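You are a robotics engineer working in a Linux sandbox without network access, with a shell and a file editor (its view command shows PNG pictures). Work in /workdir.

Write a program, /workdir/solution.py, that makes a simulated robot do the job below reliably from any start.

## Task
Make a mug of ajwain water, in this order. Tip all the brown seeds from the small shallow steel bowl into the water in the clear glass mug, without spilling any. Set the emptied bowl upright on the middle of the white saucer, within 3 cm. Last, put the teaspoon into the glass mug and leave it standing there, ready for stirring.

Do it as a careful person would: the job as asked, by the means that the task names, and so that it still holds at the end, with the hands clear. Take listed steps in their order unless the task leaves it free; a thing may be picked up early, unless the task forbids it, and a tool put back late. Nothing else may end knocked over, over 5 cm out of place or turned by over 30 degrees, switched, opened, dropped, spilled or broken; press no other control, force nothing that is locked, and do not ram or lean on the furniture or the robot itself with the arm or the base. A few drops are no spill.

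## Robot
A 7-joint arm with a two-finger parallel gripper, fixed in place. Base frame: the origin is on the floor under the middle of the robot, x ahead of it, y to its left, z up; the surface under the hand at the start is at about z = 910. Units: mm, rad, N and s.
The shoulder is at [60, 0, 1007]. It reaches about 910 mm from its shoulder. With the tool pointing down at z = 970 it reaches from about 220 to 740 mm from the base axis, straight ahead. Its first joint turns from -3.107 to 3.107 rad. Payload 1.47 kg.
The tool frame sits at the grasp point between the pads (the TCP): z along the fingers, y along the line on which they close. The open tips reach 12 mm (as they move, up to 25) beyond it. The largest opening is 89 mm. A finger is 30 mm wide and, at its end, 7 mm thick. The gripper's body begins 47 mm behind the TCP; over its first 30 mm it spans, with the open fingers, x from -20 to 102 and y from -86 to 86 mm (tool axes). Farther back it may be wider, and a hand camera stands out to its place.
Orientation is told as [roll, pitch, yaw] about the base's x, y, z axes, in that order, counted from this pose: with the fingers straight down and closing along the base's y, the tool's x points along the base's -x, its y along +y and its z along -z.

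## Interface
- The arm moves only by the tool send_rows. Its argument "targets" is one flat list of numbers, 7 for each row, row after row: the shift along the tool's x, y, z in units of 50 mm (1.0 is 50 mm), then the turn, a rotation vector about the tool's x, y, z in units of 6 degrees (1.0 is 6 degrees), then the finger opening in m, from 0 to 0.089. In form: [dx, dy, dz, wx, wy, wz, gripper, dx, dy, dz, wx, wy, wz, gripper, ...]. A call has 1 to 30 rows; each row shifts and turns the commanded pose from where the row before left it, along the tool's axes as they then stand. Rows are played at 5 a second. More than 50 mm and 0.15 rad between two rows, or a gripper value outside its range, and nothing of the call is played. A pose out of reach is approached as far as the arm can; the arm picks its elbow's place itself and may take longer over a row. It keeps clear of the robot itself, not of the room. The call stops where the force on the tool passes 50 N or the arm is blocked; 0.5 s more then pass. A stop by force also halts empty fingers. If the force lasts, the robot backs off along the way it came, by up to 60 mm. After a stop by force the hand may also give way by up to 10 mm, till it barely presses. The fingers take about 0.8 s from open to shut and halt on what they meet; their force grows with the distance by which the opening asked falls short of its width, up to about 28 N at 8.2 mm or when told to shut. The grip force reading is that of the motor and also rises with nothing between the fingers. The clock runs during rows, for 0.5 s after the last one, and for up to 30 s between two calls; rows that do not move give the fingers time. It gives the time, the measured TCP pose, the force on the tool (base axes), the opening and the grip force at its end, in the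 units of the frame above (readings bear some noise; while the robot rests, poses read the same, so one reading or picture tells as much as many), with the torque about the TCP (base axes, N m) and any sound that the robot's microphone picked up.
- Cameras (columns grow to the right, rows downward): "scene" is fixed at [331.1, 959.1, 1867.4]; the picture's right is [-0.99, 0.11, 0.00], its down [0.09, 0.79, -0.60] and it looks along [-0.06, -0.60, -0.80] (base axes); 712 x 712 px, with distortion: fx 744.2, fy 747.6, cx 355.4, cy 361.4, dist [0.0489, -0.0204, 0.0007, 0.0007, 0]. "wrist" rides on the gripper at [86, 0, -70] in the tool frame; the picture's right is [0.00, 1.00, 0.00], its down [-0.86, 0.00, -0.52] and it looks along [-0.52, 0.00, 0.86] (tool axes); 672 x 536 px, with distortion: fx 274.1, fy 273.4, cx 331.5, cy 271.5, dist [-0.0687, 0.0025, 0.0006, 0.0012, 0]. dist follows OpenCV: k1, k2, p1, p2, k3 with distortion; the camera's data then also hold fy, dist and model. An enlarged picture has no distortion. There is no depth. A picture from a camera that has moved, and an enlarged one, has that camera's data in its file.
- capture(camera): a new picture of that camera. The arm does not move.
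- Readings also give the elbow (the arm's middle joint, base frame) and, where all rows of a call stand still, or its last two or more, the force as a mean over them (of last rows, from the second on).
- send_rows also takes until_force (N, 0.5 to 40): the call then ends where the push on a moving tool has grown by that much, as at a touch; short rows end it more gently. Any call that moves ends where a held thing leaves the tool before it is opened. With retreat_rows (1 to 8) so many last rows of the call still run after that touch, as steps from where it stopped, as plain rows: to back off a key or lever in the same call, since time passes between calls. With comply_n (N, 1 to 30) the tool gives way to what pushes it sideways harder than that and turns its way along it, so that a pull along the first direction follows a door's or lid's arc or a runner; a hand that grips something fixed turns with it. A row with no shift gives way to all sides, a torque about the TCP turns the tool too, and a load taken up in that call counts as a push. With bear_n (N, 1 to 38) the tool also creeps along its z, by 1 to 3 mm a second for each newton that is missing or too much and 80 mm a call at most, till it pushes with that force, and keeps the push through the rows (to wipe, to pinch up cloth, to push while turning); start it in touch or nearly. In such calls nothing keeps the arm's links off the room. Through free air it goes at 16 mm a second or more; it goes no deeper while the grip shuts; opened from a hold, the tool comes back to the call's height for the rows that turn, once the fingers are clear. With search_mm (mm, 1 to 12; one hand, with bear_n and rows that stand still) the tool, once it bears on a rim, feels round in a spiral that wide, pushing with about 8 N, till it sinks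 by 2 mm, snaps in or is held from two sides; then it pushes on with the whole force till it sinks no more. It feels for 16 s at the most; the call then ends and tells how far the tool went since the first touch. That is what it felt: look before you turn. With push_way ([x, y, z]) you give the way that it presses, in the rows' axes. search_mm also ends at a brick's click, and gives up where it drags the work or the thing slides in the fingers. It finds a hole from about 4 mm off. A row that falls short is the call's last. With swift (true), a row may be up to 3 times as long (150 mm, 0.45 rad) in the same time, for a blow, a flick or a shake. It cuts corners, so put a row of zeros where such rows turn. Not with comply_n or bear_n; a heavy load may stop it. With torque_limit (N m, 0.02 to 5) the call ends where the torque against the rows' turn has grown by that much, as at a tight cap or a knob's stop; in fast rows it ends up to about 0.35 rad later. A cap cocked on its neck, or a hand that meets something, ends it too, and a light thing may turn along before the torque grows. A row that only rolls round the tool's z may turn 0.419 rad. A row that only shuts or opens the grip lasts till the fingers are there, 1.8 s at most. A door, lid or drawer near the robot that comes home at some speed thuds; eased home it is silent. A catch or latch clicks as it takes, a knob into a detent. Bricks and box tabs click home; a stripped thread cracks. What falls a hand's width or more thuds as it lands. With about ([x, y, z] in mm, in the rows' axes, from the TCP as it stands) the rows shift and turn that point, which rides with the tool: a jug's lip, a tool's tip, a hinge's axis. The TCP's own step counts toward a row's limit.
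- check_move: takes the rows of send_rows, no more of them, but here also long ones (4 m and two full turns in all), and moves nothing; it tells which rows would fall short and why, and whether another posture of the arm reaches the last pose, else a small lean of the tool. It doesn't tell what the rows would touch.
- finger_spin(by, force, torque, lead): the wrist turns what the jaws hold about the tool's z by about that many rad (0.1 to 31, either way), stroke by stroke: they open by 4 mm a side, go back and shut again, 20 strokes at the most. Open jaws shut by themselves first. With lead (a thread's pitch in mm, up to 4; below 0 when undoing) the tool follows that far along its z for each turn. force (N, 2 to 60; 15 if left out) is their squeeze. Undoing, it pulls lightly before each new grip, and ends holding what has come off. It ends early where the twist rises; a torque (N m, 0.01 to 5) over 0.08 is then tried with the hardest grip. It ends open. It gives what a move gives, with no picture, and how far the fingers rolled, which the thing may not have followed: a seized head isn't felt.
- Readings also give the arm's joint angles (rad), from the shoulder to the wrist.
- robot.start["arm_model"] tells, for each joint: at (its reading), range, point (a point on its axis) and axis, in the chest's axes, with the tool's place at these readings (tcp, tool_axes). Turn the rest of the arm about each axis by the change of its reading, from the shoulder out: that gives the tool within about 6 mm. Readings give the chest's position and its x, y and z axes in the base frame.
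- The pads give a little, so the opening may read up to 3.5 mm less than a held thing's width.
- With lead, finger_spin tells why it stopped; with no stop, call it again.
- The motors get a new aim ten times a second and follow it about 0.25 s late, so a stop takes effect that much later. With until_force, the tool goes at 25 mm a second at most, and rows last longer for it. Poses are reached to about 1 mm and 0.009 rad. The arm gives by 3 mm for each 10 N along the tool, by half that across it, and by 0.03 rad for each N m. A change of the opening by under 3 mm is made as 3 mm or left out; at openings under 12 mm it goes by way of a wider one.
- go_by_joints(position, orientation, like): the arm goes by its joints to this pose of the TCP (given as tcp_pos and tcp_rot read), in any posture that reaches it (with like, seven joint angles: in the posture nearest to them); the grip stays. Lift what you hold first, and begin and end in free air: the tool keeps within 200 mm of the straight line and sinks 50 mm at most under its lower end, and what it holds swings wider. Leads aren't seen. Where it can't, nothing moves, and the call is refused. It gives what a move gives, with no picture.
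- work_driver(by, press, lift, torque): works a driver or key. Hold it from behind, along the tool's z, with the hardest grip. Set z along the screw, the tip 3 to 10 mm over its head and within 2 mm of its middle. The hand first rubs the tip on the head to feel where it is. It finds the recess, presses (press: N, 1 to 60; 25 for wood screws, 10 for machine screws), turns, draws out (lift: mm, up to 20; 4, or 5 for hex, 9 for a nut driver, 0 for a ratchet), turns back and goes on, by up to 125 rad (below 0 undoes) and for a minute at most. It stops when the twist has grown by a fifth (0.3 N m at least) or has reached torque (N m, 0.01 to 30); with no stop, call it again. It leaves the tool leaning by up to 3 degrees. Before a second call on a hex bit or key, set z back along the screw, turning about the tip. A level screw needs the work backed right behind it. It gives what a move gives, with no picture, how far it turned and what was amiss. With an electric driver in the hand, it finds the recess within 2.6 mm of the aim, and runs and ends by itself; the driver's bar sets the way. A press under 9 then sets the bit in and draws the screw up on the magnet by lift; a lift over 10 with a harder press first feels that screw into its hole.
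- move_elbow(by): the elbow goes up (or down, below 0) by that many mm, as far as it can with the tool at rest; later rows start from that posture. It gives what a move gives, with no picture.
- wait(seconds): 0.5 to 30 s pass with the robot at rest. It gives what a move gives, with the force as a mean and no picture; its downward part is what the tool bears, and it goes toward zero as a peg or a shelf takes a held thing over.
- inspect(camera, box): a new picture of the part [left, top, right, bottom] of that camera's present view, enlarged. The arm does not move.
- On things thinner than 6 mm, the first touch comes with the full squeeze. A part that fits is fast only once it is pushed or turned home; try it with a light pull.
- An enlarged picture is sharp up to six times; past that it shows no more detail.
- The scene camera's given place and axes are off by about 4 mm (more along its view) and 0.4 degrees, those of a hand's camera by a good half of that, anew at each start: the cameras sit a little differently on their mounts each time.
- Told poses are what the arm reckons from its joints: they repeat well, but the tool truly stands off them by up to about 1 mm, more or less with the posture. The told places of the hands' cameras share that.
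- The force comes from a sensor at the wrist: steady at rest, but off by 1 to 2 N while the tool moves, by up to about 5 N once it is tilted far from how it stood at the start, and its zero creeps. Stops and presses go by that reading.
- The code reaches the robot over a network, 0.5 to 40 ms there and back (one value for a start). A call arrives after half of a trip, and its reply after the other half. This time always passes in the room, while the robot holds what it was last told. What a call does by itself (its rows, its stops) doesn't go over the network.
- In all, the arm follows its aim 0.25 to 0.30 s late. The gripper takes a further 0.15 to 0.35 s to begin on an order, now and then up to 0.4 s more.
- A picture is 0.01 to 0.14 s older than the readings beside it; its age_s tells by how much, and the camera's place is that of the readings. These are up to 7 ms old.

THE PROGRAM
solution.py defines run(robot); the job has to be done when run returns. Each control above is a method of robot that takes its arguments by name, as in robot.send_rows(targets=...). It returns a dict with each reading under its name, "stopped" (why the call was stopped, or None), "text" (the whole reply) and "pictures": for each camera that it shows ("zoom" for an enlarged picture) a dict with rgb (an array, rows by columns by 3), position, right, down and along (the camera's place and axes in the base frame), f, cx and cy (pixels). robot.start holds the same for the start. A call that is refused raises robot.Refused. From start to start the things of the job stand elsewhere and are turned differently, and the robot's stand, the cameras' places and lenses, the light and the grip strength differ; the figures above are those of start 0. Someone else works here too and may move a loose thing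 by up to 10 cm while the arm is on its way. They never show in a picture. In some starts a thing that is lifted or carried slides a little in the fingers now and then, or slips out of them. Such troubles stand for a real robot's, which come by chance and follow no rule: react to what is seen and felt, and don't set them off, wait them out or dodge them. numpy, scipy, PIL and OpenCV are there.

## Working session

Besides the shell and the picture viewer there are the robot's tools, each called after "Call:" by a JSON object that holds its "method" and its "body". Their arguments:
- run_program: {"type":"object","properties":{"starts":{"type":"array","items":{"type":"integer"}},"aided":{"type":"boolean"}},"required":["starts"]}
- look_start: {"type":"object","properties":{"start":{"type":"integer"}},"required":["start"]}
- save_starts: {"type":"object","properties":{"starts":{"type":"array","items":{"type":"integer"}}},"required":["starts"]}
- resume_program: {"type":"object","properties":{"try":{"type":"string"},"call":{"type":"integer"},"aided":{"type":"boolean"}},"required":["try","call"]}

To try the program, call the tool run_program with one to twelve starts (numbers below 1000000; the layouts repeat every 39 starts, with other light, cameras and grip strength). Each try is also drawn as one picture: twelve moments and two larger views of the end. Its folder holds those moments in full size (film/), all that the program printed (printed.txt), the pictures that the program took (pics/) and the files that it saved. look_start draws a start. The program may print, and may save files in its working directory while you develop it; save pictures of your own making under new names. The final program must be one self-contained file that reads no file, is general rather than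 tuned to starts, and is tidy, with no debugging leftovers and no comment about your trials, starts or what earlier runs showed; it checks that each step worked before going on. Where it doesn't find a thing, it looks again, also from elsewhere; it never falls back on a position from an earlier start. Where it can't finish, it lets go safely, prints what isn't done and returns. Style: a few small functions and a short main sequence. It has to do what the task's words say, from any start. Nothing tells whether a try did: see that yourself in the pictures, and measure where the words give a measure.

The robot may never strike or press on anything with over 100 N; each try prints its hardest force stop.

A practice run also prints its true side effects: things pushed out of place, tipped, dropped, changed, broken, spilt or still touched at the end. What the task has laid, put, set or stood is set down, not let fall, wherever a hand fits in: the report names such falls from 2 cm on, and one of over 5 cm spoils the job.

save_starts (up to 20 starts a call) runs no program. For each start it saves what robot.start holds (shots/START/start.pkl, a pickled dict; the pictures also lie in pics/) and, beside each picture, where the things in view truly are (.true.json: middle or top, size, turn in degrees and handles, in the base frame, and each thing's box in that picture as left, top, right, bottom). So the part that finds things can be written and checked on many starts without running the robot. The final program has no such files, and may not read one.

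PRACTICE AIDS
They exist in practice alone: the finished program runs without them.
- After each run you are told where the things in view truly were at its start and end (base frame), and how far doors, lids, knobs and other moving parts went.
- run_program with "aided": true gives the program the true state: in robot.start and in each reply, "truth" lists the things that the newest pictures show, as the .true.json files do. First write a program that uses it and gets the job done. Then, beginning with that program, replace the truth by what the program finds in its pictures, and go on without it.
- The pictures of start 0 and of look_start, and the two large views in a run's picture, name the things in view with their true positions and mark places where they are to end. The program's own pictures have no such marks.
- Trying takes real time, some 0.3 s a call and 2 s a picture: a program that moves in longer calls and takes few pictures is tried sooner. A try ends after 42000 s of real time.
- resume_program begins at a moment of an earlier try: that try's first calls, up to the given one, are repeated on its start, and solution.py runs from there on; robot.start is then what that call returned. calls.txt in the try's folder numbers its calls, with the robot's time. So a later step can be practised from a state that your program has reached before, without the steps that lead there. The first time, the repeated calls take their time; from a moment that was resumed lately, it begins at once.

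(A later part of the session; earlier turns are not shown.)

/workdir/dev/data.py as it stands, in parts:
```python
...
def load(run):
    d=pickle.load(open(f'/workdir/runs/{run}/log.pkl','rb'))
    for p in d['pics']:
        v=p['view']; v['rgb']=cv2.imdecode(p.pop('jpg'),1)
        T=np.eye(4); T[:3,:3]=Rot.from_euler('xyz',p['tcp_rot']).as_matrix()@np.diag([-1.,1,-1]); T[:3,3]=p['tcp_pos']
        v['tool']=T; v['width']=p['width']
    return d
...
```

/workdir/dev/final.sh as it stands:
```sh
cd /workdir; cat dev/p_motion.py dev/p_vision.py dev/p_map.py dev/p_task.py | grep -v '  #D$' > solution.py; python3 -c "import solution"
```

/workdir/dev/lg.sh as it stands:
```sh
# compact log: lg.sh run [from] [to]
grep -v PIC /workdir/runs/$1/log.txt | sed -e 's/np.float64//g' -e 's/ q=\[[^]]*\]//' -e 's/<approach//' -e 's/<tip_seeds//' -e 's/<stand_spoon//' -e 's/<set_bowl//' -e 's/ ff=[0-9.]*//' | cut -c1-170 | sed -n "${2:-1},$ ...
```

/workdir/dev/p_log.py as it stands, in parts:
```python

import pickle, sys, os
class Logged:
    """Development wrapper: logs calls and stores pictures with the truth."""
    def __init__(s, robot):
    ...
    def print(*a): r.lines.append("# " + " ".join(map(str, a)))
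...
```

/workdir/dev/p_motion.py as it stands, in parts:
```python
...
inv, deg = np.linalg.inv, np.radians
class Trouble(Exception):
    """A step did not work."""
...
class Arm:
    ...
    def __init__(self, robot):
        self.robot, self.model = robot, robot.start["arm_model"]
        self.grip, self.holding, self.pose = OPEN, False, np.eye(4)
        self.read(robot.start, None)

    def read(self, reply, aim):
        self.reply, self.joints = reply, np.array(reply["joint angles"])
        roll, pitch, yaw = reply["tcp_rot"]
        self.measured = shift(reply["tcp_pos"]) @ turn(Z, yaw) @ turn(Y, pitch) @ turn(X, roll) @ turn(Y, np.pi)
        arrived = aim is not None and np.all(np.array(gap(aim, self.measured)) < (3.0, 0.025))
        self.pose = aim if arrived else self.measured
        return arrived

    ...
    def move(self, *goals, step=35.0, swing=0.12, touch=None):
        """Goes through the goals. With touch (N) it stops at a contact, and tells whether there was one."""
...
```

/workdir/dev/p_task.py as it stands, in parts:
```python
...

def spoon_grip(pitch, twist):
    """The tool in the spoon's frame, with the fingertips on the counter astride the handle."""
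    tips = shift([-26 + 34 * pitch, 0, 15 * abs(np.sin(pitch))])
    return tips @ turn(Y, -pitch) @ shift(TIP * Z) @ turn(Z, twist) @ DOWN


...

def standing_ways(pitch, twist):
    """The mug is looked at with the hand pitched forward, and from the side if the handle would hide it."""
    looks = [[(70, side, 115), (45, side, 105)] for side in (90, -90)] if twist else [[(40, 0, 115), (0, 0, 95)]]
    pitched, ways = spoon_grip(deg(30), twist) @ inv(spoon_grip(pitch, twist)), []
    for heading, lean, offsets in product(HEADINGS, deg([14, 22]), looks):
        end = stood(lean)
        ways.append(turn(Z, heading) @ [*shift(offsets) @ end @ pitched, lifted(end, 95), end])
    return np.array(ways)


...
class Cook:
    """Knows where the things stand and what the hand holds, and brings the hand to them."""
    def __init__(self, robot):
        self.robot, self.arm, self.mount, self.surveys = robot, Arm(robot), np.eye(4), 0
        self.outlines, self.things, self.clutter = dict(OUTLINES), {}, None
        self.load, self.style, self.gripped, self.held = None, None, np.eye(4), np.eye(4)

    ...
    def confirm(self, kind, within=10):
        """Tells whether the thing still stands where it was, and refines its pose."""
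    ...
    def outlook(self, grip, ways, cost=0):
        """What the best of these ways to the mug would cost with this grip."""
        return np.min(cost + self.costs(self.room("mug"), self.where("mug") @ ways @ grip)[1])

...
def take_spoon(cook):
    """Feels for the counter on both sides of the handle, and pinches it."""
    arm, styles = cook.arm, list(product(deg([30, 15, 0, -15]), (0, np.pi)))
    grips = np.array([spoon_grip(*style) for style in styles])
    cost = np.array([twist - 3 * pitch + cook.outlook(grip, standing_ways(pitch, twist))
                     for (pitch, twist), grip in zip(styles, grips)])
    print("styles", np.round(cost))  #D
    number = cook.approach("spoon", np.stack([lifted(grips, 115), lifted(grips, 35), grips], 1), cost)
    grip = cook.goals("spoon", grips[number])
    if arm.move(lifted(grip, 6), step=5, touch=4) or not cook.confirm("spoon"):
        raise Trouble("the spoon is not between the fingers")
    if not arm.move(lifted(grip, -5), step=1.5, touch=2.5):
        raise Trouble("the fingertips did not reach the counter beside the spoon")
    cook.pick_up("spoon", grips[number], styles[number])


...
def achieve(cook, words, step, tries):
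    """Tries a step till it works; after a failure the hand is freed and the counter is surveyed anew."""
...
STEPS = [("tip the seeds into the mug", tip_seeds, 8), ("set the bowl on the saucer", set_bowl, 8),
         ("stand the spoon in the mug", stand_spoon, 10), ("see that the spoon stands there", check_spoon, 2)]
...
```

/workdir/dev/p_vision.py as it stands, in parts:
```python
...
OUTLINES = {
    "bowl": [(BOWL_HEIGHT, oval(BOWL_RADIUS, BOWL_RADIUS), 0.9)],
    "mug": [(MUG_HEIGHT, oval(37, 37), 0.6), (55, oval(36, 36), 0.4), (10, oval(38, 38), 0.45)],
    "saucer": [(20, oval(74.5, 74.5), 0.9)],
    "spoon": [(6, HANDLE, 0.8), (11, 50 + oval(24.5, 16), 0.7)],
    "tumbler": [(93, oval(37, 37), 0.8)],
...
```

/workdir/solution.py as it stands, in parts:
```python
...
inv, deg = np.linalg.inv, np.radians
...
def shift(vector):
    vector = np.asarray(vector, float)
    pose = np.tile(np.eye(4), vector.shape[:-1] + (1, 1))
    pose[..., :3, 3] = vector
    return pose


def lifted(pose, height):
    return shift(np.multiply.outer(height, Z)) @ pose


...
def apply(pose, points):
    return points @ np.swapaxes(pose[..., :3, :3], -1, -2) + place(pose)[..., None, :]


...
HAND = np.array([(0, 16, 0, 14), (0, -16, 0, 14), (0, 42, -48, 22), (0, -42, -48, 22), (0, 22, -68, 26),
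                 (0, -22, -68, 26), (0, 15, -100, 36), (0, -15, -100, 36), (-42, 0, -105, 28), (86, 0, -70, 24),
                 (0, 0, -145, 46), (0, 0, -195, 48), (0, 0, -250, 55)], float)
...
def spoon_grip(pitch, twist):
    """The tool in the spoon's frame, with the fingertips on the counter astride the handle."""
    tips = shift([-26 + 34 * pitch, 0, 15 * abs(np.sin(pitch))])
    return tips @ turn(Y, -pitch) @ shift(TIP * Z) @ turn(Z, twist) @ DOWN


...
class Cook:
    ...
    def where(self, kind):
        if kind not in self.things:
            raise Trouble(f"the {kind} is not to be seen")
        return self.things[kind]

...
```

Call:
{"method": "run_program", "body": {"starts": [2078,2041,2042,2043,2044,2046,2047,2049,2050,2051,2052,2059]}}

```text
start 2078: the program ran to its end; ended at 156 s after 98 calls; force stops 0; side effects: none; picture: runs/040_start2078/film.png
truly, at the start (base frame, mm): seed bowl middle [358.0, 539.0, 929.0], turned 100.0 degrees; glass mug middle [418.0, 233.0, 955.0], turned 167.0 degrees; saucer middle [83.0, 482.0, 920.0], turned 130.0 degrees; teaspoon middle [508.0, 328.0, 918.0], turned -19.0 degrees
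truly, at the end (base frame, mm): seed bowl middle [82.0, 481.0, 936.0], turned 68.0 degrees; glass mug middle [418.0, 233.0, 955.0], turned 167.0 degrees; saucer middle [83.0, 482.0, 920.0], turned 130.0 degrees; teaspoon middle [420.0, 237.0, 978.0], turned -34.0 degrees; glass mug top [433.0, 229.0, 919.0], turned 167.0 degrees; steel tumbler middle [711.0, 244.0, 957.0], turned -45.0 degrees
truly, parts that move: kettle switch turns from 0 (shut) to 14 (open) degrees: 0 at the start, 0 to 0 on the way, 0 at the end; grinder dial turns from 0 (shut) to 144 (open) degrees: 0 at the start, 0 to 0 on the way, 0 at the end; grinder rotor turns from 0 (shut) to 360 (open) degrees: 0 at the start, 0 to 0 on the way, 0 at the end; kitchen scale tare button slides from 0 (shut) to 2 (open) mm: -0 at the start, -0 to -0 on the way, -0 at the end; kettle lid turns from 0 (shut) to 82 (open) degrees: -0 at the start, -0 to -0 on the way, -0 at the end
The ajwain water is ready for stirring.

start 2041: the program ran to its end; ended at 163 s after 100 calls; force stops 0; side effects: none; picture: runs/040_start2041/film.png
truly, at the start (base frame, mm): seed bowl middle [721.0, -32.0, 929.0], turned 38.0 degrees; glass mug middle [586.0, 122.0, 955.0], turned 66.0 degrees; saucer middle [356.0, 148.0, 920.0], turned -160.0 degrees; teaspoon middle [448.0, -361.0, 918.0], turned 22.0 degrees; glass mug top [580.0, 108.0, 919.0], turned 66.0 degrees
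truly, at the end (base frame, mm): seed bowl middle [357.0, 154.0, 936.0], turned -112.0 degrees; glass mug middle [586.0, 122.0, 955.0], turned 66.0 degrees; saucer middle [356.0, 148.0, 920.0], turned -160.0 degrees; teaspoon middle [593.0, 100.0, 978.0], turned 146.0 degrees
truly, parts that move: kettle switch turns from 0 (shut) to 14 (open) degrees: 0 at the start, 0 to 0 on the way, 0 at the end; grinder dial turns from 0 (shut) to 144 (open) degrees: 0 at the start, 0 to 0 on the way, 0 at the end; kitchen scale tare button slides from 0 (shut) to 2 (open) mm: -0 at the start, -0 to -0 on the way, -0 at the end; kettle lid turns from 0 (shut) to 82 (open) degrees: -0 at the start, -0 to -0 on the way, -0 at the end; induction plate heat dial turns from 210 (shut) to 0 (open) degrees: 210 at the start, 210 to 210 on the way, 210 at the end
The ajwain water is ready for stirring.

start 2042: the program ran to its end; ended at 826 s after 474 calls; force stops 0; side effects: none; picture: runs/040_start2042/film.png
truly, at the start (base frame, mm): seed bowl middle [655.0, 393.0, 929.0], turned -155.0 degrees; glass mug middle [399.0, 388.0, 955.0], turned -149.0 degrees; saucer middle [186.0, 475.0, 920.0], turned -104.0 degrees; teaspoon middle [670.0, 215.0, 918.0], turned -28.0 degrees
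truly, at the end (base frame, mm): seed bowl middle [182.0, 474.0, 936.0], turned -104.0 degrees; glass mug middle [400.0, 393.0, 955.0], turned -157.0 degrees; saucer middle [186.0, 475.0, 920.0], turned -104.0 degrees; teaspoon middle [385.0, 338.0, 918.0], turned 6.0 degrees; glass mug top [414.0, 399.0, 919.0], turned -157.0 degrees
truly, parts that move: kettle switch turns from 0 (shut) to 14 (open) degrees: 0 at the start, 0 to 0 on the way, 0 at the end; kettle lid turns from 0 (shut) to 82 (open) degrees: -0 at the start, -0 to -0 on the way, -0 at the end; kitchen scale tare button slides from 0 (shut) to 2 (open) mm: -0 at the start, -0 to -0 on the way, -0 at the end; grinder dial turns from 0 (shut) to 144 (open) degrees: 0 at the start, 0 to 0 on the way, 0 at the end; left counter cupboard door turns from 0 (shut) to 108 (open) degrees: 0 at the start, 0 to 0 on the way, 0 at the end
Trouble while trying to stand the spoon in the mug: it slipped out of the fingers.
Trouble while trying to stand the spoon in the mug: the spoon is not between the fingers.
Trouble while trying to stand the spoon in the mug: the spoon is not between the fingers.
Trouble while trying to stand the spoon in the mug: the spoon is not between the fingers.
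Trouble while trying to stand the spoon in the mug: the spoon is not between the fingers.
Trouble while trying to stand the spoon in the mug: the spoon is not between the fingers.
Trouble while trying to stand the spoon in the mug: the spoon is not between the fingers.
Trouble while trying to stand the spoon in the mug: the spoon is not between the fingers.
Trouble while trying to stand the spoon in the mug: the spoon is not between the fingers.
Trouble while trying to stand the spoon in the mug: the spoon is not between the fingers.
Not done: stand the spoon in the mug; see that the spoon stands there

start 2043: the program ran to its end; ended at 157 s after 100 calls; force stops 0; side effects: none; picture: runs/040_start2043/film.png
truly, at the start (base frame, mm): seed bowl middle [573.0, 441.0, 929.0], turned -170.0 degrees; glass mug middle [334.0, 276.0, 955.0], turned 160.0 degrees; saucer middle [165.0, 463.0, 920.0], turned 146.0 degrees; teaspoon middle [568.0, 168.0, 918.0], turned -149.0 degrees; glass mug top [348.0, 271.0, 919.0], turned 160.0 degrees
truly, at the end (base frame, mm): seed bowl middle [165.0, 462.0, 936.0], turned -123.0 degrees; glass mug middle [334.0, 276.0, 955.0], turned 160.0 degrees; saucer middle [165.0, 463.0, 920.0], turned 146.0 degrees; teaspoon middle [346.0, 286.0, 978.0], turned -89.0 degrees; glass mug top [349.0, 271.0, 919.0], turned 160.0 degrees
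truly, parts that move: kettle switch turns from 0 (shut) to 14 (open) degrees: 0 at the start, 0 to 0 on the way, 0 at the end; kettle lid turns from 0 (shut) to 82 (open) degrees: -0 at the start, -0 to -0 on the way, -0 at the end; grinder dial turns from 0 (shut) to 144 (open) degrees: 0 at the start, 0 to 0 on the way, 0 at the end; kitchen scale tare button slides from 0 (shut) to 2 (open) mm: -0 at the start, -0 to -0 on the way, -0 at the end; induction plate heat dial turns from 210 (shut) to 0 (open) degrees: 210 at the start, 210 to 210 on the way, 210 at the end
The ajwain water is ready for stirring.

start 2044: the program ran to its end; ended at 231 s after 136 calls; force stops 0; side effects: none; picture: runs/040_start2044/film.png
truly, at the start (base frame, mm): seed bowl middle [711.0, 403.0, 929.0], turned -151.0 degrees; glass mug middle [507.0, 637.0, 955.0], turned -136.0 degrees; saucer middle [281.0, 595.0, 920.0], turned -134.0 degrees; teaspoon middle [557.0, 317.0, 918.0], turned 163.0 degrees; glass mug top [518.0, 647.0, 919.0], turned -136.0 degrees
truly, at the end (base frame, mm): seed bowl middle [282.0, 592.0, 936.0], turned -121.0 degrees; glass mug middle [507.0, 637.0, 955.0], turned -136.0 degrees; saucer middle [281.0, 595.0, 920.0], turned -134.0 degrees; teaspoon middle [529.0, 657.0, 978.0], turned -147.0 degrees; glass mug top [518.0, 647.0, 919.0], turned -136.0 degrees
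truly, parts that move: kettle switch turns from 0 (shut) to 14 (open) degrees: 0 at the start, 0 to 0 on the way, 0 at the end; kettle lid turns from 0 (shut) to 82 (open) degrees: -0 at the start, -0 to -0 on the way, -0 at the end; grinder dial turns from 0 (shut) to 144 (open) degrees: 0 at the start, 0 to 0 on the way, 0 at the end; kitchen scale tare button slides from 0 (shut) to 2 (open) mm: -0 at the start, -0 to -0 on the way, -0 at the end
Trouble while trying to see that the spoon stands there: there is no free way to the mug.
The ajwain water is ready for stirring.

start 2046: the program ran to its end; ended at 236 s after 145 calls; force stops 0; side effects: none; picture: runs/040_start2046/film.png
truly, at the start (base frame, mm): seed bowl middle [489.0, 248.0, 929.0], turned 68.0 degrees; glass mug middle [292.0, 169.0, 955.0], turned 121.0 degrees; saucer middle [358.0, 411.0, 920.0], turned 17.0 degrees; teaspoon middle [489.0, 88.0, 918.0], turned 115.0 degrees; glass mug top [300.0, 156.0, 919.0], turned 121.0 degrees
truly, at the end (base frame, mm): seed bowl middle [364.0, 411.0, 936.0], turned 126.0 degrees; glass mug middle [292.0, 169.0, 955.0], turned 121.0 degrees; saucer middle [358.0, 411.0, 920.0], turned 17.0 degrees; teaspoon middle [286.0, 151.0, 978.0], turned 18.0 degrees; glass mug top [300.0, 156.0, 919.0], turned 121.0 degrees
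truly, parts that move: kettle switch turns from 0 (shut) to 14 (open) degrees: 0 at the start, 0 to 0 on the way, 0 at the end
Trouble while trying to stand the spoon in the mug: it slipped out of the fingers.
The ajwain water is ready for stirring.

start 2047: the program ran to its end; ended at 162 s after 101 calls; force stops 0; side effects: none; picture: runs/040_start2047/film.png
truly, at the start (base frame, mm): seed bowl middle [327.0, 291.0, 929.0], turned -101.0 degrees; glass mug middle [453.0, 496.0, 955.0], turned -67.0 degrees; saucer middle [93.0, 624.0, 920.0], turned 176.0 degrees; teaspoon middle [542.0, 142.0, 918.0], turned 69.0 degrees; glass mug top [447.0, 509.0, 919.0], turned -67.0 degrees
truly, at the end (base frame, mm): seed bowl middle [91.0, 620.0, 936.0], turned 167.0 degrees; glass mug middle [453.0, 496.0, 955.0], turned -67.0 degrees; saucer middle [93.0, 624.0, 920.0], turned 176.0 degrees; teaspoon middle [440.0, 523.0, 978.0], turned -75.0 degrees; glass mug top [447.0, 509.0, 919.0], turned -67.0 degrees
truly, parts that move: kettle switch turns from 0 (shut) to 14 (open) degrees: 0 at the start, 0 to 0 on the way, 0 at the end; grinder dial turns from 0 (shut) to 144 (open) degrees: 0 at the start, 0 to 0 on the way, 0 at the end; kettle lid turns from 0 (shut) to 82 (open) degrees: -0 at the start, -0 to -0 on the way, -0 at the end; kitchen scale tare button slides from 0 (shut) to 2 (open) mm: -0 at the start, -0 to -0 on the way, -0 at the end; top drawer slides from 0 (shut) to 475 (open) mm: 0 at the start, 0 to 0 on the way, 0 at the end; right counter cupboard door turns from 0 (shut) to 108 (open) degrees: 0 at the start, 0 to 0 on the way, 0 at the end
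The ajwain water is ready for stirring.

start 2049: the program ran to its end; ended at 172 s after 101 calls; force stops 0; side effects: none; picture: runs/040_start2049/film.png
truly, at the start (base frame, mm): seed bowl middle [427.0, -282.0, 929.0], turned -86.0 degrees; glass mug middle [697.0, -22.0, 955.0], turned -82.0 degrees; saucer middle [355.0, 443.0, 920.0], turned 135.0 degrees; teaspoon middle [484.0, -107.0, 918.0], turned -72.0 degrees
truly, at the end (base frame, mm): seed bowl middle [357.0, 440.0, 936.0], turned 22.0 degrees; glass mug middle [697.0, -22.0, 955.0], turned -82.0 degrees; saucer middle [355.0, 443.0, 920.0], turned 135.0 degrees; teaspoon middle [702.0, 6.0, 978.0], turned -120.0 degrees; glass mug top [695.0, -7.0, 919.0], turned -82.0 degrees
truly, parts that move: kettle switch turns from 0 (shut) to 14 (open) degrees: 0 at the start, 0 to 0 on the way, 0 at the end; kettle lid turns from 0 (shut) to 82 (open) degrees: -0 at the start, -0 to -0 on the way, -0 at the end; grinder dial turns from 0 (shut) to 144 (open) degrees: 0 at the start, 0 to 0 on the way, 0 at the end; kitchen scale tare button slides from 0 (shut) to 2 (open) mm: -0 at the start, -0 to -0 on the way, -0 at the end; top drawer slides from 0 (shut) to 475 (open) mm: 0 at the start, 0 to 0 on the way, 0 at the end
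The ajwain water is ready for stirring.

start 2050: the program ran to its end; ended at 155 s after 98 calls; force stops 0; side effects: none; picture: runs/040_start2050/film.png
truly, at the start (base frame, mm): seed bowl middle [462.0, 532.0, 929.0], turned 87.0 degrees; glass mug middle [340.0, 665.0, 955.0], turned 125.0 degrees; saucer middle [138.0, 531.0, 920.0], turned -136.0 degrees; teaspoon middle [355.0, 296.0, 918.0], turned 122.0 degrees; glass mug top [348.0, 653.0, 919.0], turned 125.0 degrees
truly, at the end (base frame, mm): seed bowl middle [139.0, 531.0, 936.0], turned 81.0 degrees; glass mug middle [340.0, 665.0, 955.0], turned 125.0 degrees; saucer middle [138.0, 531.0, 920.0], turned -136.0 degrees; teaspoon middle [362.0, 659.0, 978.0], turned -160.0 degrees
truly, parts that move: kettle switch turns from 0 (shut) to 14 (open) degrees: 0 at the start, 0 to 0 on the way, 0 at the end; grinder dial turns from 0 (shut) to 144 (open) degrees: 0 at the start, 0 to 0 on the way, 0 at the end; kitchen scale tare button slides from 0 (shut) to 2 (open) mm: -0 at the start, -0 to -0 on the way, -0 at the end; kettle lid turns from 0 (shut) to 82 (open) degrees: -0 at the start, -0 to -0 on the way, -0 at the end
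The ajwain water is ready for stirring.

start 2051: the program ran to its end; ended at 242 s after 146 calls; force stops 0; side effects: none; picture: runs/040_start2051/film.png
truly, at the start (base frame, mm): seed bowl middle [593.0, 345.0, 929.0], turned 169.0 degrees; glass mug middle [371.0, 446.0, 955.0], turned 60.0 degrees; saucer middle [4.0, 581.0, 920.0], turned -91.0 degrees; teaspoon middle [566.0, 202.0, 918.0], turned 162.0 degrees
truly, at the end (base frame, mm): glass mug middle [371.0, 446.0, 955.0], turned 60.0 degrees; saucer middle [4.0, 581.0, 920.0], turned -91.0 degrees; teaspoon middle [378.0, 433.0, 978.0], turned 180.0 degrees; glass mug top [363.0, 433.0, 919.0], turned 60.0 degrees
truly, parts that move: kettle switch turns from 0 (shut) to 14 (open) degrees: 0 at the start, 0 to 0 on the way, 0 at the end; kettle lid turns from 0 (shut) to 82 (open) degrees: -0 at the start, -0 to -0 on the way, -0 at the end; grinder dial turns from 0 (shut) to 144 (open) degrees: 0 at the start, 0 to 0 on the way, 0 at the end; kitchen scale tare button slides from 0 (shut) to 2 (open) mm: -0 at the start, -0 to -0 on the way, -0 at the end; top drawer slides from 0 (shut) to 475 (open) mm: 0 at the start, 0 to 0 on the way, 0 at the end
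Trouble while trying to stand the spoon in the mug: it slipped out of the fingers.
The ajwain water is ready for stirring.

start 2052: the program ran to its end; ended at 168 s after 99 calls; force stops 0; side effects: none; picture: runs/040_start2052/film.png
truly, at the start (base frame, mm): seed bowl middle [546.0, 310.0, 929.0], turned -139.0 degrees; glass mug middle [537.0, 465.0, 955.0], turned 33.0 degrees; saucer middle [91.0, 607.0, 920.0], turned 23.0 degrees; teaspoon middle [626.0, 124.0, 918.0], turned 28.0 degrees; glass mug top [525.0, 457.0, 919.0], turned 33.0 degrees
truly, at the end (base frame, mm): seed bowl middle [88.0, 600.0, 936.0], turned -122.0 degrees; glass mug middle [537.0, 465.0, 955.0], turned 33.0 degrees; saucer middle [91.0, 607.0, 920.0], turned 23.0 degrees; teaspoon middle [524.0, 472.0, 978.0], turned -92.0 degrees; glass mug top [525.0, 457.0, 919.0], turned 33.0 degrees
truly, parts that move: kettle switch turns from 0 (shut) to 14 (open) degrees: 0 at the start, 0 to 0 on the way, 0 at the end; kettle lid turns from 0 (shut) to 82 (open) degrees: -0 at the start, -0 to -0 on the way, -0 at the end; grinder dial turns from 0 (shut) to 144 (open) degrees: 0 at the start, 0 to 0 on the way, 0 at the end; kitchen scale tare button slides from 0 (shut) to 2 (open) mm: -0 at the start, -0 to -0 on the way, -0 at the end; top drawer slides from 0 (shut) to 475 (open) mm: 0 at the start, 0 to 0 on the way, 0 at the end; induction plate heat dial turns from 210 (shut) to 0 (open) degrees: 210 at the start, 210 to 210 on the way, 210 at the end
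The ajwain water is ready for stirring.

start 2059: the program ran to its end; ended at 173 s after 100 calls; force stops 0; side effects: none; picture: runs/040_start2059/film.png
truly, at the start (base frame, mm): seed bowl middle [185.0, -338.0, 929.0], turned -167.0 degrees; glass mug middle [517.0, -404.0, 955.0], turned 70.0 degrees; saucer middle [557.0, -27.0, 920.0], turned 146.0 degrees; teaspoon middle [202.0, -540.0, 918.0], turned -45.0 degrees; glass mug top [512.0, -419.0, 919.0], turned 70.0 degrees
truly, at the end (base frame, mm): seed bowl middle [557.0, -25.0, 936.0], turned 12.0 degrees; glass mug middle [517.0, -404.0, 955.0], turned 70.0 degrees; saucer middle [557.0, -27.0, 920.0], turned 146.0 degrees; teaspoon middle [526.0, -415.0, 978.0], turned -167.0 degrees; steel tumbler middle [686.0, -191.0, 957.0], turned -135.0 degrees; grinder dial middle [731.0, -333.0, 982.0], turned to 0.0 degrees (shut 0.0, open 144.0)
truly, parts that move: grinder dial turns from 0 (shut) to 144 (open) degrees: 0 at the start, 0 to 0 on the way, 0 at the end; kitchen scale tare button slides from 0 (shut) to 2 (open) mm: -0 at the start, -0 to -0 on the way, -0 at the end; kettle switch turns from 0 (shut) to 14 (open) degrees: 0 at the start, 0 to 0 on the way, 0 at the end; kettle lid turns from 0 (shut) to 82 (open) degrees: -0 at the start, -0 to -0 on the way, -0 at the end
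The ajwain water is ready for stirring.
```

```bash
cd /workdir; cmp solution.py dev/final_v4.py && echo same; sed -n 76,135p runs/040_start2042/calls.txt | grep -v capture | tr '\n' ';'; echo; ls runs/040_start2042/pics | grep png | tr '\n' ' ' | sed 's/_wrist.png//g' | cut -c1-500
```

```text
same
76 122.9 s check_move;77 124.7 s send_rows;79 126.6 s send_rows;80 128.3 s send_rows;81 130.5 s send_rows;82 130.9 s check_move;83 133.7 s send_rows;84 135.5 s send_rows;85 137.0 s send_rows;86 138.5 s send_rows;87 140.4 s send_rows;88 142.8 s send_rows;89 145.1 s go_by_joints;90 147.5 s send_rows;92 149.7 s send_rows;94 151.9 s send_rows;96 154.1 s send_rows;98 156.3 s send_rows;100 158.5 s send_rows;102 160.7 s send_rows;104 162.7 s send_rows;106 164.7 s send_rows;108 166.7 s send_rows;110 168.7 s send_rows;112 170.7 s send_rows;114 174.5 s send_rows;116 178.0 s send_rows;118 180.2 s send_rows;119 201.9 s check_move;120 206.8 s send_rows;122 206.9 s check_move;123 208.5 s send_rows;125 208.5 s check_move;126 209.7 s send_rows;127 211.7 s send_rows;128 213.1 s send_rows;129 214.4 s send_rows;130 216.2 s send_rows;131 218.3 s send_rows;132 220.1 s go_by_joints;133 222.8 s send_rows;135 225.0 s send_rows;
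000_scene.png 000 005 007 009 012 014 016 019 021 023 026 028 030 033 035 041 045 051 054 058 066 069 073 081 082 087 090 093 109 111 114 116 118 120 123 125 127 129 131 134 136 138 144 147 158 161 163 165 167 169 171 174 176 178 180 182 184 187 192 195 206 208 210 212 214 216 219 221 223 225 227 229 231 234 239 242 253 255 257 259 261 263 265 267 269 271 274 276 278 280 285 288 298 301 303 305 307 309 311 313 315 317 319 321 324 326 331 334 344 346 348 351 353 355 357 359 361 363 365 367 369 37
```

View /workdir/runs/040_start2042/film.png

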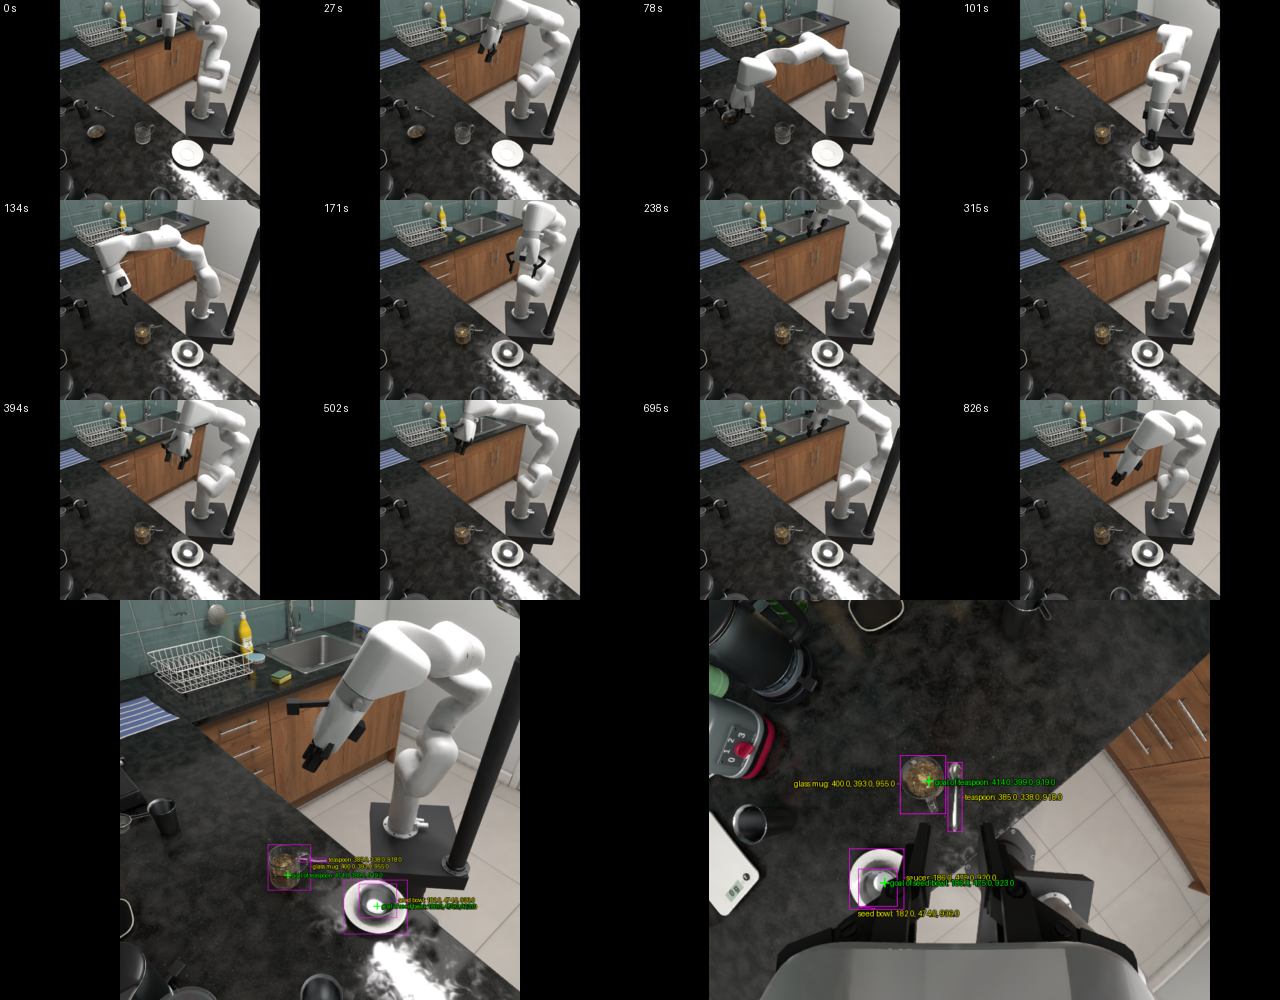

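```bash
cd /workdir; grep -h "plan spoon" runs/0{17,18,27,36}_*/log.txt | awk '{printf "%s/%s/%s ", $4, $8, $10}'; echo; cat > /tmp/cov.py <<'E'
import sys, numpy as np
sys.path.insert(0, "/workdir")
from solution import *
rng = np.random.default_rng(0)
def grip(pitch, twist, along): return shift([along + 26, 0, 0]) @ spoon_grip(pitch, twist)
FING = np.array([(x, y, z, 5) for x in (-10, 10) for y in (-18, 18) for z in (20, 10)] + [(x, y*1.15, -10, 8) for x in (-8, 8) for y in (-18, 18)])
H = np.r_[FING, HAND[2:]]
def clear(pts, r, c, hd, R=41, handle=True):
    d = np.linalg.norm(pts[:, :2] - c, axis=1) - R
    e = np.where(d > 0, np.hypot(d, np.maximum(pts[:, 2] - 90, 0)), np.maximum(d, pts[:, 2] - 90))
    if handle:
        hs = np.array([(*(c + rr * hd), z) for rr, z in ((52, 76), (62, 68), (65, 50), (60, 32), (50, 24))])
        e = np.minimum(e, np.linalg.norm(pts[:, None] - hs, axis=2).min(1) - 7)
    return (e - r).min()
sets = {"now": [(p, t, -26) for p in (30, 15, 0, -15) for t in (0, np.pi)]}
sets["+end"] = sets["now"] + [(p, t, -58) for p in (30, 15, 0) for t in (0, np.pi)]
sets["+end45"] = sets["+end"] + [(45, t, -58) for t in (0,)]
sets["+neck"] = sets["+end45"] + [(p, t, -3) for p in (-30, -45) for t in (np.pi,)]
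res = {k: [] for k in sets}; D = []
body = np.array([(x, 0) for x in np.linspace(-74, 58, 20)]); rad = np.where(body[:, 0] > 35, 16, 5)
while len(D) < 1500:
    c = rng.uniform(-170, 170, 2); a = rng.uniform(0, 7); hd = np.array([np.cos(a), np.sin(a)])
    d = (np.linalg.norm(body - c, axis=1) - rad - 39).min()
    if not 0 < d < 60: continue
    D.append(d)
    for k, S in sets.items():
        out = []
        for p, t, al in S:
            g = grip(deg(p), t, al)
            pts = np.concatenate([apply(lifted(g, h), H[:, :3]) for h in (0, 20, 40)]); r = np.tile(H[:, 3], 3)
            out.append(clear(pts, r, c, hd))
        res[k].append(max(out))
D = np.array(D)
for k in res:
    r = np.array(res[k]); print(k, [(lo, round(float((r[(D > lo) & (D < lo + 15)] > 1).mean()), 2)) for lo in (0, 15, 30, 45)])
E
python3 /tmp/cov.py
```

```text
3/78.4/115.1 2/27.1/63.2 0/15.7/49.4 0/16.0/49.9 0/16.1/50.2 0/17.2/51.2 0/17.9/51.5 0/15.8/49.4 0/0.3/0.3 0/0.2/0.2 0/18.0/51.6 2/57.0/92.2 0/1.0/1.0 0/0.2/0.2 0/15.6/49.3 0/15.8/49.7 0/17.1/50.7 0/19.0/52.7 2/72.2/107.9 3/22.3/60.1 0/15.5/49.2 0/16.3/49.6 2/29.3/64.9 2/29.4/65.0 4/31.4/90.2 2/23.4/61.0 0/17.1/51.2 0/15.7/49.5 0/17.0/50.8 2/89.1/125.0 0/17.8/52.0 3/22.3/60.0 2/29.1/64.9 0/2.0/2.0 0/4.6/4.6 2/70.0/105.8 2/25.2/63.1 0/17.0/51.2 1/0.6/0.6 1/0.4/0.4 3/60.4/97.3 0/15.9/49.7 0/15.9/49.7 0/17.3/50.6 
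now [(0, 0.64), (15, 0.74), (30, 0.81), (45, 0.89)]
+end [(0, 0.72), (15, 0.83), (30, 0.88), (45, 0.96)]
+end45 [(0, 0.72), (15, 0.84), (30, 0.89), (45, 0.97)]
+neck [(0, 0.8), (15, 0.92), (30, 0.98), (45, 0.99)]
```

```bash
cd /workdir; python3 - <<'E'
from PIL import Image, ImageDraw
ims = [Image.open(f"runs/040_start2042/pics/{n}_wrist.png").resize((504, 402)).point(lambda v: 255*(v/255)**0.7) for n in ("144", "147")]
ims += [Image.open("runs/040_start2051/film.png").crop((120, 600, 520, 1000)), ]
m = Image.new("RGB", (1410, 402)); x = 0
for im in ims: m.paste(im, (x, 0)); x += im.width
m.save("/tmp/m.png")
E
sed -n 92,104p runs/040_start2044/calls.txt | tr '\n' ';'
```

```text
92 148.8 s send_rows;93 152.0 s send_rows;94 152.6 s check_move;95 152.6 s check_move;96 152.6 s check_move;97 155.2 s send_rows;98 156.6 s send_rows;99 158.0 s send_rows;100 159.2 s send_rows;101 161.1 s send_rows;102 164.1 s go_by_joints;103 166.5 s send_rows;104 166.5 s capture;
```

View /tmp/m.png

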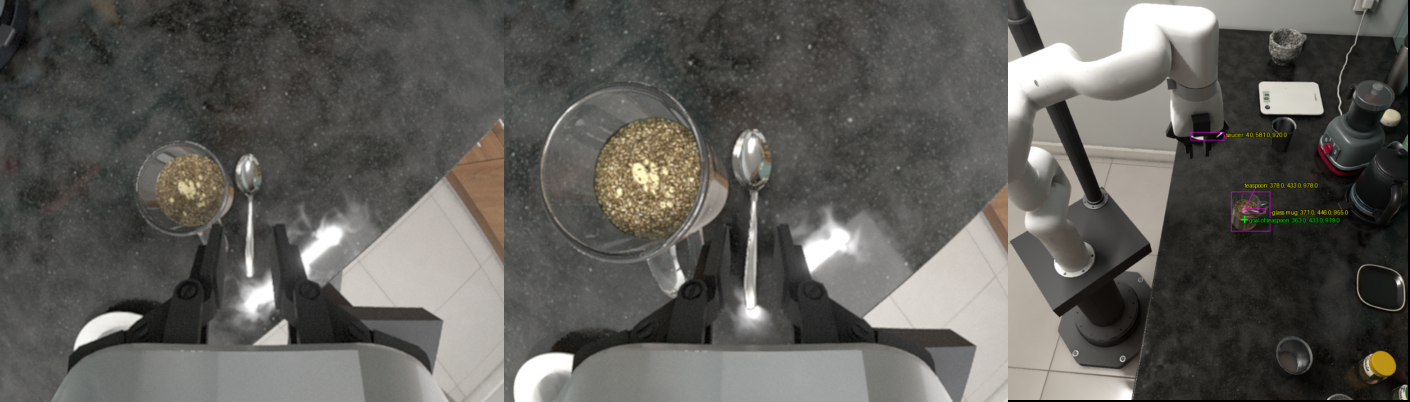

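```bash
cd /workdir; python3 - <<'E'
p = "dev/p_task.py"; s = open(p).read()
def rep(a, b):
    global s
    assert s.count(a) == 1, a
    s = s.replace(a, b)
rep('''def spoon_grip(pitch, twist):
    """The tool in the spoon's frame, with the fingertips on the counter astride the handle."""
    tips = shift([-26 + 34 * pitch, 0, 15 * abs(np.sin(pitch))])''', '''def spoon_grip(pitch, twist, back):
    """The tool in the spoon's frame, with the fingertips on the counter astride the handle, back from its middle."""
    tips = shift([-26 - back + 34 * pitch, 0, 15 * abs(np.sin(pitch))])''')
rep("def standing_ways(pitch, twist):", "def standing_ways(pitch, twist, back):")
rep("spoon_grip(deg(30), twist) @ inv(spoon_grip(pitch, twist)), []", "spoon_grip(deg(30), twist, back) @ inv(spoon_grip(pitch, twist, back)), []")
rep('''    """Feels for the counter on both sides of the handle, and pinches it."""
    arm, styles = cook.arm, list(product(deg([30, 15, 0, -15]), (0, np.pi)))
    grips = np.array([spoon_grip(*style) for style in styles])
    cost = np.array([twist - 3 * pitch + cook.outlook(grip, standing_ways(pitch, twist))
                     for (pitch, twist), grip in zip(styles, grips)])
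''', '''    """Feels for the counter on both sides of the handle, and pinches it; near its end only if room is short."""
    arm, styles = cook.arm, list(product(deg([30, 15, 0, -15]), (0, np.pi), (0, 30)))
    grips = np.array([spoon_grip(*style) for style in styles])
    cost = np.array([twist - 3 * pitch + 2.5 * back for pitch, twist, back in styles])
    cost += [cook.outlook(grip, standing_ways(*style), 60 * cook.blocked.count(style))
             for style, grip in zip(styles, grips)]
''')
rep('''    if arm.move(lifted(grip, 6), step=5, touch=4) or not cook.confirm("spoon"):
        raise Trouble("the spoon is not between the fingers")
''', '''    if arm.move(lifted(grip, 6), step=5, touch=4):
        cook.blocked.append(styles[number])
        raise Trouble("the hand met something on its way to the spoon")
    if not cook.confirm("spoon"):
        raise Trouble("the spoon is not between the fingers")
''')
rep("self.outlines, self.things, self.clutter = dict(OUTLINES), {}, None", "self.outlines, self.things, self.clutter, self.blocked = dict(OUTLINES), {}, None, []")
open(p, "w").write(s)
E
cat > dev/resume_spoon.py <<'E'

def run(robot):
    import pickle
    L = pickle.load(open("/workdir/dev/model.pkl", "rb"))
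    robot.start["arm_model"] = L
    robot.start["pictures"] = {"scene": {"position": [331, 959, 1867], "along": [-0.06, -0.6, -0.8]}}
    cook = Cook(robot)
    robot.cook = cook
    cook.outlines["mug"] = OUTLINES["mug"][:2]
    for step in STEPS[2:]:
        if not achieve(cook, step[0], step[1], min(step[2], 3)):
            print("Not done", step[0]); return
E
python3 - <<'E'
import pickle
m = pickle.load(open("/workdir/runs/036_start109/log.pkl", "rb"))["start"]["arm_model"]
s = open("/workdir/dev/resume_spoon.py").read().replace('    import pickle\n    L = pickle.load(open("/workdir/dev/model.pkl", "rb"))\n', f"    L = {m!r}\n")
open("/workdir/dev/resume_spoon.py", "w").write(s)
E
cat dev/p_motion.py dev/p_vision.py dev/p_map.py dev/p_task.py dev/resume_spoon.py dev/p_log.py > solution.py; python3 -c "import solution"
```

```text
(no output)
```

Call:
{"method": "resume_program", "body": {"try": "040_start2042", "call": 87}}

```text
start 2042: the program ran to its end; ended at 398 s after 134 calls; force stops 0; side effects: none; picture: runs/041_start2042/film.png
truly, at the start (base frame, mm): seed bowl middle [655.0, 393.0, 929.0], turned -155.0 degrees; glass mug middle [399.0, 388.0, 955.0], turned -149.0 degrees; saucer middle [186.0, 475.0, 920.0], turned -104.0 degrees; teaspoon middle [670.0, 215.0, 918.0], turned -28.0 degrees
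truly, at the end (base frame, mm): seed bowl middle [182.0, 474.0, 936.0], turned -104.0 degrees; glass mug middle [398.0, 389.0, 955.0], turned -150.0 degrees; saucer middle [186.0, 475.0, 920.0], turned -104.0 degrees; teaspoon middle [386.0, 344.0, 921.0], turned 15.0 degrees; glass mug top [411.0, 397.0, 919.0], turned -150.0 degrees
truly, parts that move: kettle switch turns from 0 (shut) to 14 (open) degrees: 0 at the start, 0 to 0 on the way, 0 at the end; kettle lid turns from 0 (shut) to 82 (open) degrees: -0 at the start, -0 to -0 on the way, -0 at the end; grinder dial turns from 0 (shut) to 144 (open) degrees: 0 at the start, 0 to 0 on the way, 0 at the end; left counter cupboard door turns from 0 (shut) to 108 (open) degrees: 0 at the start, 0 to 0 on the way, 0 at the end; narrow unit drawer slides from 0 (shut) to 475 (open) mm: 0 at the start, 0 to 0 on the way, 0 at the end
# Trouble while trying to stand the spoon in the mug: the fingers missed the spoon.
# Trouble while trying to stand the spoon in the mug: the spoon is not between the fingers.
# Trouble while trying to stand the spoon in the mug: the spoon is not between the fingers.
# Not done stand the spoon in the mug
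```

```bash
cd /workdir; cp dev/final_v4.py solution.py; sh dev/lg.sh $(ls runs | tail -1) | cut -c1-150
```

```text
# survey bowl [(0.91, 178, 478), (0.0, 1038, 814)]
# survey mug [(1.14, 410, 398), (0.6, 192, 458)]
# survey saucer [(1.07, 184, 478), (0.36, 154, 850)]
# survey spoon [(0.98, 388, 340), (0.0, 1144, -340)]
# styles [ 34.  79.  36.  81.  35.  83.  36.  83.  59. 107.  51.  86. 138. 234.
  87.  98.]
# plan spoon 1 tried 0 effort 28.5 total 107.4
33 travel<take_spoon t=214.9 p=[337.7, 336.7, 1054.6] F=[-0.1, -1.3, 0.4] w=28.4 
# confirm spoon 1.03 [385.1 338.8] 3.2
36 take_spoon t=216.5 p=[334.8, 333.5, 974.2] F=[0.1, -1.2, 0.5] w=28.4 
# confirm spoon 1.01 [385.2 337.8] 1.0
39 take_spoon t=218.3 p=[335.5, 332.8, 945.4] F=[-0.1, -1.4, 0.4] w=28.4 
# confirm spoon 1.01 [385.2 337.8] 0.0
41 take_spoon t=220.4 p=[335.0, 332.7, 939.7] F=[-0.1, -1.7, 1.2] w=28.4 ['stopped in row 7: the force on the tool changed by as much as was asked; th
42 set_grip<pick_up<take_spoon t=222.3 p=[335.5, 334.4, 945.0] F=[-1.3, -1.6, 9.9] w=2.4 
# Trouble while trying to stand the spoon in the mug: the fingers missed the spoon.
43 set_grip<release<free_hand t=224.5 p=[335.5, 334.1, 945.1] F=[-0.1, -1.4, 0.3] w=18.0 
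44 release<free_hand t=225.9 p=[312.4, 330.2, 979.0] F=[-0.2, -1.2, 0.7] w=18.0 
45 withdraw<free_hand t=227.2 p=[312.8, 330.3, 1028.5] F=[0.1, -1.5, 0.5] w=28.0 
46 withdraw<free_hand t=229.2 p=[313.3, 330.3, 1248.7] F=[0.3, -1.5, 0.3] w=28.0 
# survey bowl [(0.91, 180, 476), (0.51, 288, 788)]
# survey mug [(1.36, 412, 396), (0.64, 198, 450)]
# survey saucer [(1.08, 184, 478), (0.35, 154, 850)]
# survey spoon [(0.71, 90, 844), (0.0, 1144, -264)]
# styles [ 34.  79.  36.  81.  36.  84.  37.  83.  62. 113.  53.  86. 153. 238.
  90.  99.]
# plan spoon 1 tried 0 effort 23.1 total 102.2
79 travel<take_spoon t=303.2 p=[334.1, 332.7, 1054.9] F=[0.1, -1.7, 0.4] w=28.4 
# confirm spoon 0.65 [390.9 341.4] 6.7
82 take_spoon t=304.9 p=[340.9, 333.8, 975.2] F=[-0.1, -1.4, 0.8] w=28.4 
# confirm spoon 0.61 [389.7 342.2] 1.4
85 take_spoon t=306.7 p=[339.3, 334.5, 945.6] F=[-0.1, -1.6, 0.7] w=28.4 
# confirm spoon 0.56 [390.5 337.3] 5.0
# Trouble while trying to stand the spoon in the mug: the spoon is not between the fingers.
87 set_grip<release<free_hand t=308.5 p=[339.3, 334.5, 945.6] F=[-0.1, -1.6, 0.6] w=18.4 
88 release<free_hand t=309.9 p=[316.6, 331.2, 984.3] F=[-0.1, -1.8, 0.4] w=18.4 
89 withdraw<free_hand t=311.2 p=[316.8, 332.0, 1034.7] F=[0.0, -1.7, 0.5] w=28.4 
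90 withdraw<free_hand t=313.2 p=[316.8, 331.2, 1250.2] F=[-0.2, -1.7, 0.4] w=28.4 
# survey bowl [(0.9, 178, 478), (0.42, 826, 272)]
# survey mug [(1.36, 410, 398), (0.61, 184, 458)]
# survey saucer [(1.08, 184, 478), (0.35, 152, 850)]
# survey spoon [(0.69, 92, 844), (0.0, 1144, -264)]
# styles [ 34.  79.  36.  81.  35.  83.  36.  83.  59. 107.  51.  86. 137. 234.
  86.  98.]
# plan spoon 1 tried 0 effort 27.6 total 106.6
123 travel<take_spoon t=387.6 p=[339.1, 334.6, 1055.0] F=[-0.4, -1.7, 0.6] w=27.6 
# confirm spoon 0.65 [389.7 342.2] 0.0
126 take_spoon t=389.3 p=[339.4, 334.7, 974.1] F=[-0.5, -1.7, 0.7] w=27.6 
# confirm spoon 0.65 [389.7 342.2] 0.0
129 take_spoon t=391.1 p=[339.6, 334.0, 945.5] F=[-0.3, -1.6, 0.6] w=27.6 
# confirm spoon 0.59 [388.7 342.1] 1.0
# Trouble while trying to stand the spoon in the mug: the spoon is not between the fingers.
131 set_grip<release<free_hand t=392.9 p=[339.4, 335.1, 945.5] F=[-0.4, -1.7, 0.6] w=17.6 
132 release<free_hand t=394.3 p=[316.9, 330.8, 984.5] F=[-0.5, -1.9, 0.5] w=17.6 
133 withdraw<free_hand t=395.6 p=[317.8, 331.5, 1034.4] F=[-0.1, -1.7, 0.3] w=27.6 
134 withdraw<free_hand t=397.6 p=[318.0, 331.6, 1250.1] F=[-0.1, -1.7, 0.5] w=27.6 
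# Not done stand the spoon in the mug
```

```bash
cd /workdir; python3 - <<'E'
import pickle, cv2, numpy as np
L = pickle.load(open("runs/041_start2042/log.pkl", "rb"))
P = {p["n"]: p for p in L["pics"]}
print(sorted(P))
ims = []
for n in (37, 40, 80, 83, 86):
    im = cv2.imdecode(P[n]["jpg"], 1)[:, :, ::-1][90:420, 215:455]
    ims.append(cv2.resize((255 * (im / 255) ** 0.65).astype(np.uint8), None, fx=1.4, fy=1.4, interpolation=cv2.INTER_CUBIC))
cv2.imwrite("/tmp/m.png", np.hstack(ims))
E
cat shots/0/pics/000_scene.true.json 2>/dev/null | python3 -c "
import json,sys
d=json.load(sys.stdin); d=d if isinstance(d,list) else d.get('things',d)
print([t for t in d if 'spoon' in str(t.get('name'))])"; grep -h "set_grip<pick_up<take_spoon" runs/0{17,18,27,36}_*/log.txt | sed 's/.*p=\[[^,]*,[^,]*,//; s/ff=.*//' | tr '\n' ';' | cut -c1-1500
```

```text
[4, 6, 8, 10, 12, 14, 16, 18, 20, 22, 24, 26, 28, 30, 34, 37, 40, 50, 52, 54, 56, 58, 60, 62, 64, 66, 68, 70, 72, 74, 76, 80, 83, 86, 94, 96, 98, 100, 102, 104, 106, 108, 110, 112, 114, 116, 118, 120, 124, 127, 130]
[{'name': 'teaspoon', 'centre': [617.0, 48.0, 918.0], 'size': [149.0, 32.0, 15.0], 'yaw': -163.0, 'tilt': 0, 'foot_top_z': [910.0, 925.0], 'handles': [[637.0, 54.0, 917.0]], 'box': [91, 274, 177, 308]}]
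 937.9] F=[0.4, 0.0, 0.3] w=8.1 ; 937.8] F=[-0.7, 0.1, 0.4] w=8.4 ; 940.0] F=[0.4, -0.3, -0.3] w=7.5 ; 939.6] F=[-0.1, 0.2, -0.2] w=7.6 ; 939.5] F=[0.1, -0.4, 0.1] w=7.2 ; 939.0] F=[0.5, 0.0, 0.3] w=7.5 ; 939.6] F=[-0.1, -0.1, 0.0] w=7.6 ; 939.1] F=[0.3, -0.2, 0.3] w=7.7 ; 938.8] F=[0.3, 0.2, 0.2] w=7.2 ; 939.7] F=[-0.3, 0.4, 0.4] w=7.2 ; 940.1] F=[-0.2, 0.0, -0.3] w=7.6 ; 939.5] F=[0.1, 0.1, 0.2] w=7.2 ; 939.4] F=[0.4, -0.4, 0.0] w=8.4 ; 938.1] F=[-0.1, -0.2, -0.4] w=8.2 ; 940.0] F=[0.1, -0.3, 0.1] w=7.8 ; 939.0] F=[0.1, 0.2, -0.4] w=7.6 ; 938.4] F=[-0.1, -0.3, 0.1] w=8.4 ; 938.4] F=[-0.2, -0.1, 0.7] w=8.4 ; 935.5] F=[-0.4, 0.1, 0.7] w=8.8 ; 937.6] F=[-0.1, -0.1, 0.4] w=8.1 ; 939.4] F=[0.1, -0.2, 1.0] w=7.2 ; 939.7] F=[0.6, 0.2, 0.5] w=7.3 ; 939.5] F=[0.1, -0.1, 0.2] w=7.5 ; 937.8] F=[0.4, 0.1, -0.2] w=8.2 ; 939.9] F=[-0.2, -0.3, 0.6] w=7.6 ; 938.2] F=[0.0, 0.2, -0.2] w=8.2 ; 938.5] F=[-0.2, -0.5, 0.4] w=8.4 ; 937.7] F=[-0.4, -0.2, 0.4] w=8.1 ; 938.3] F=[0.4, 0.4, 0.5] w=8.0 ; 939.3] F=[-0.1, 0.3, 0.3] w=7.6 ; 939.2] F=[-1.1, -1.3, 1.8] w=7.6 ; 939.6] F=[-0.1, 0.0, 0.4] w=7.6 ;
```

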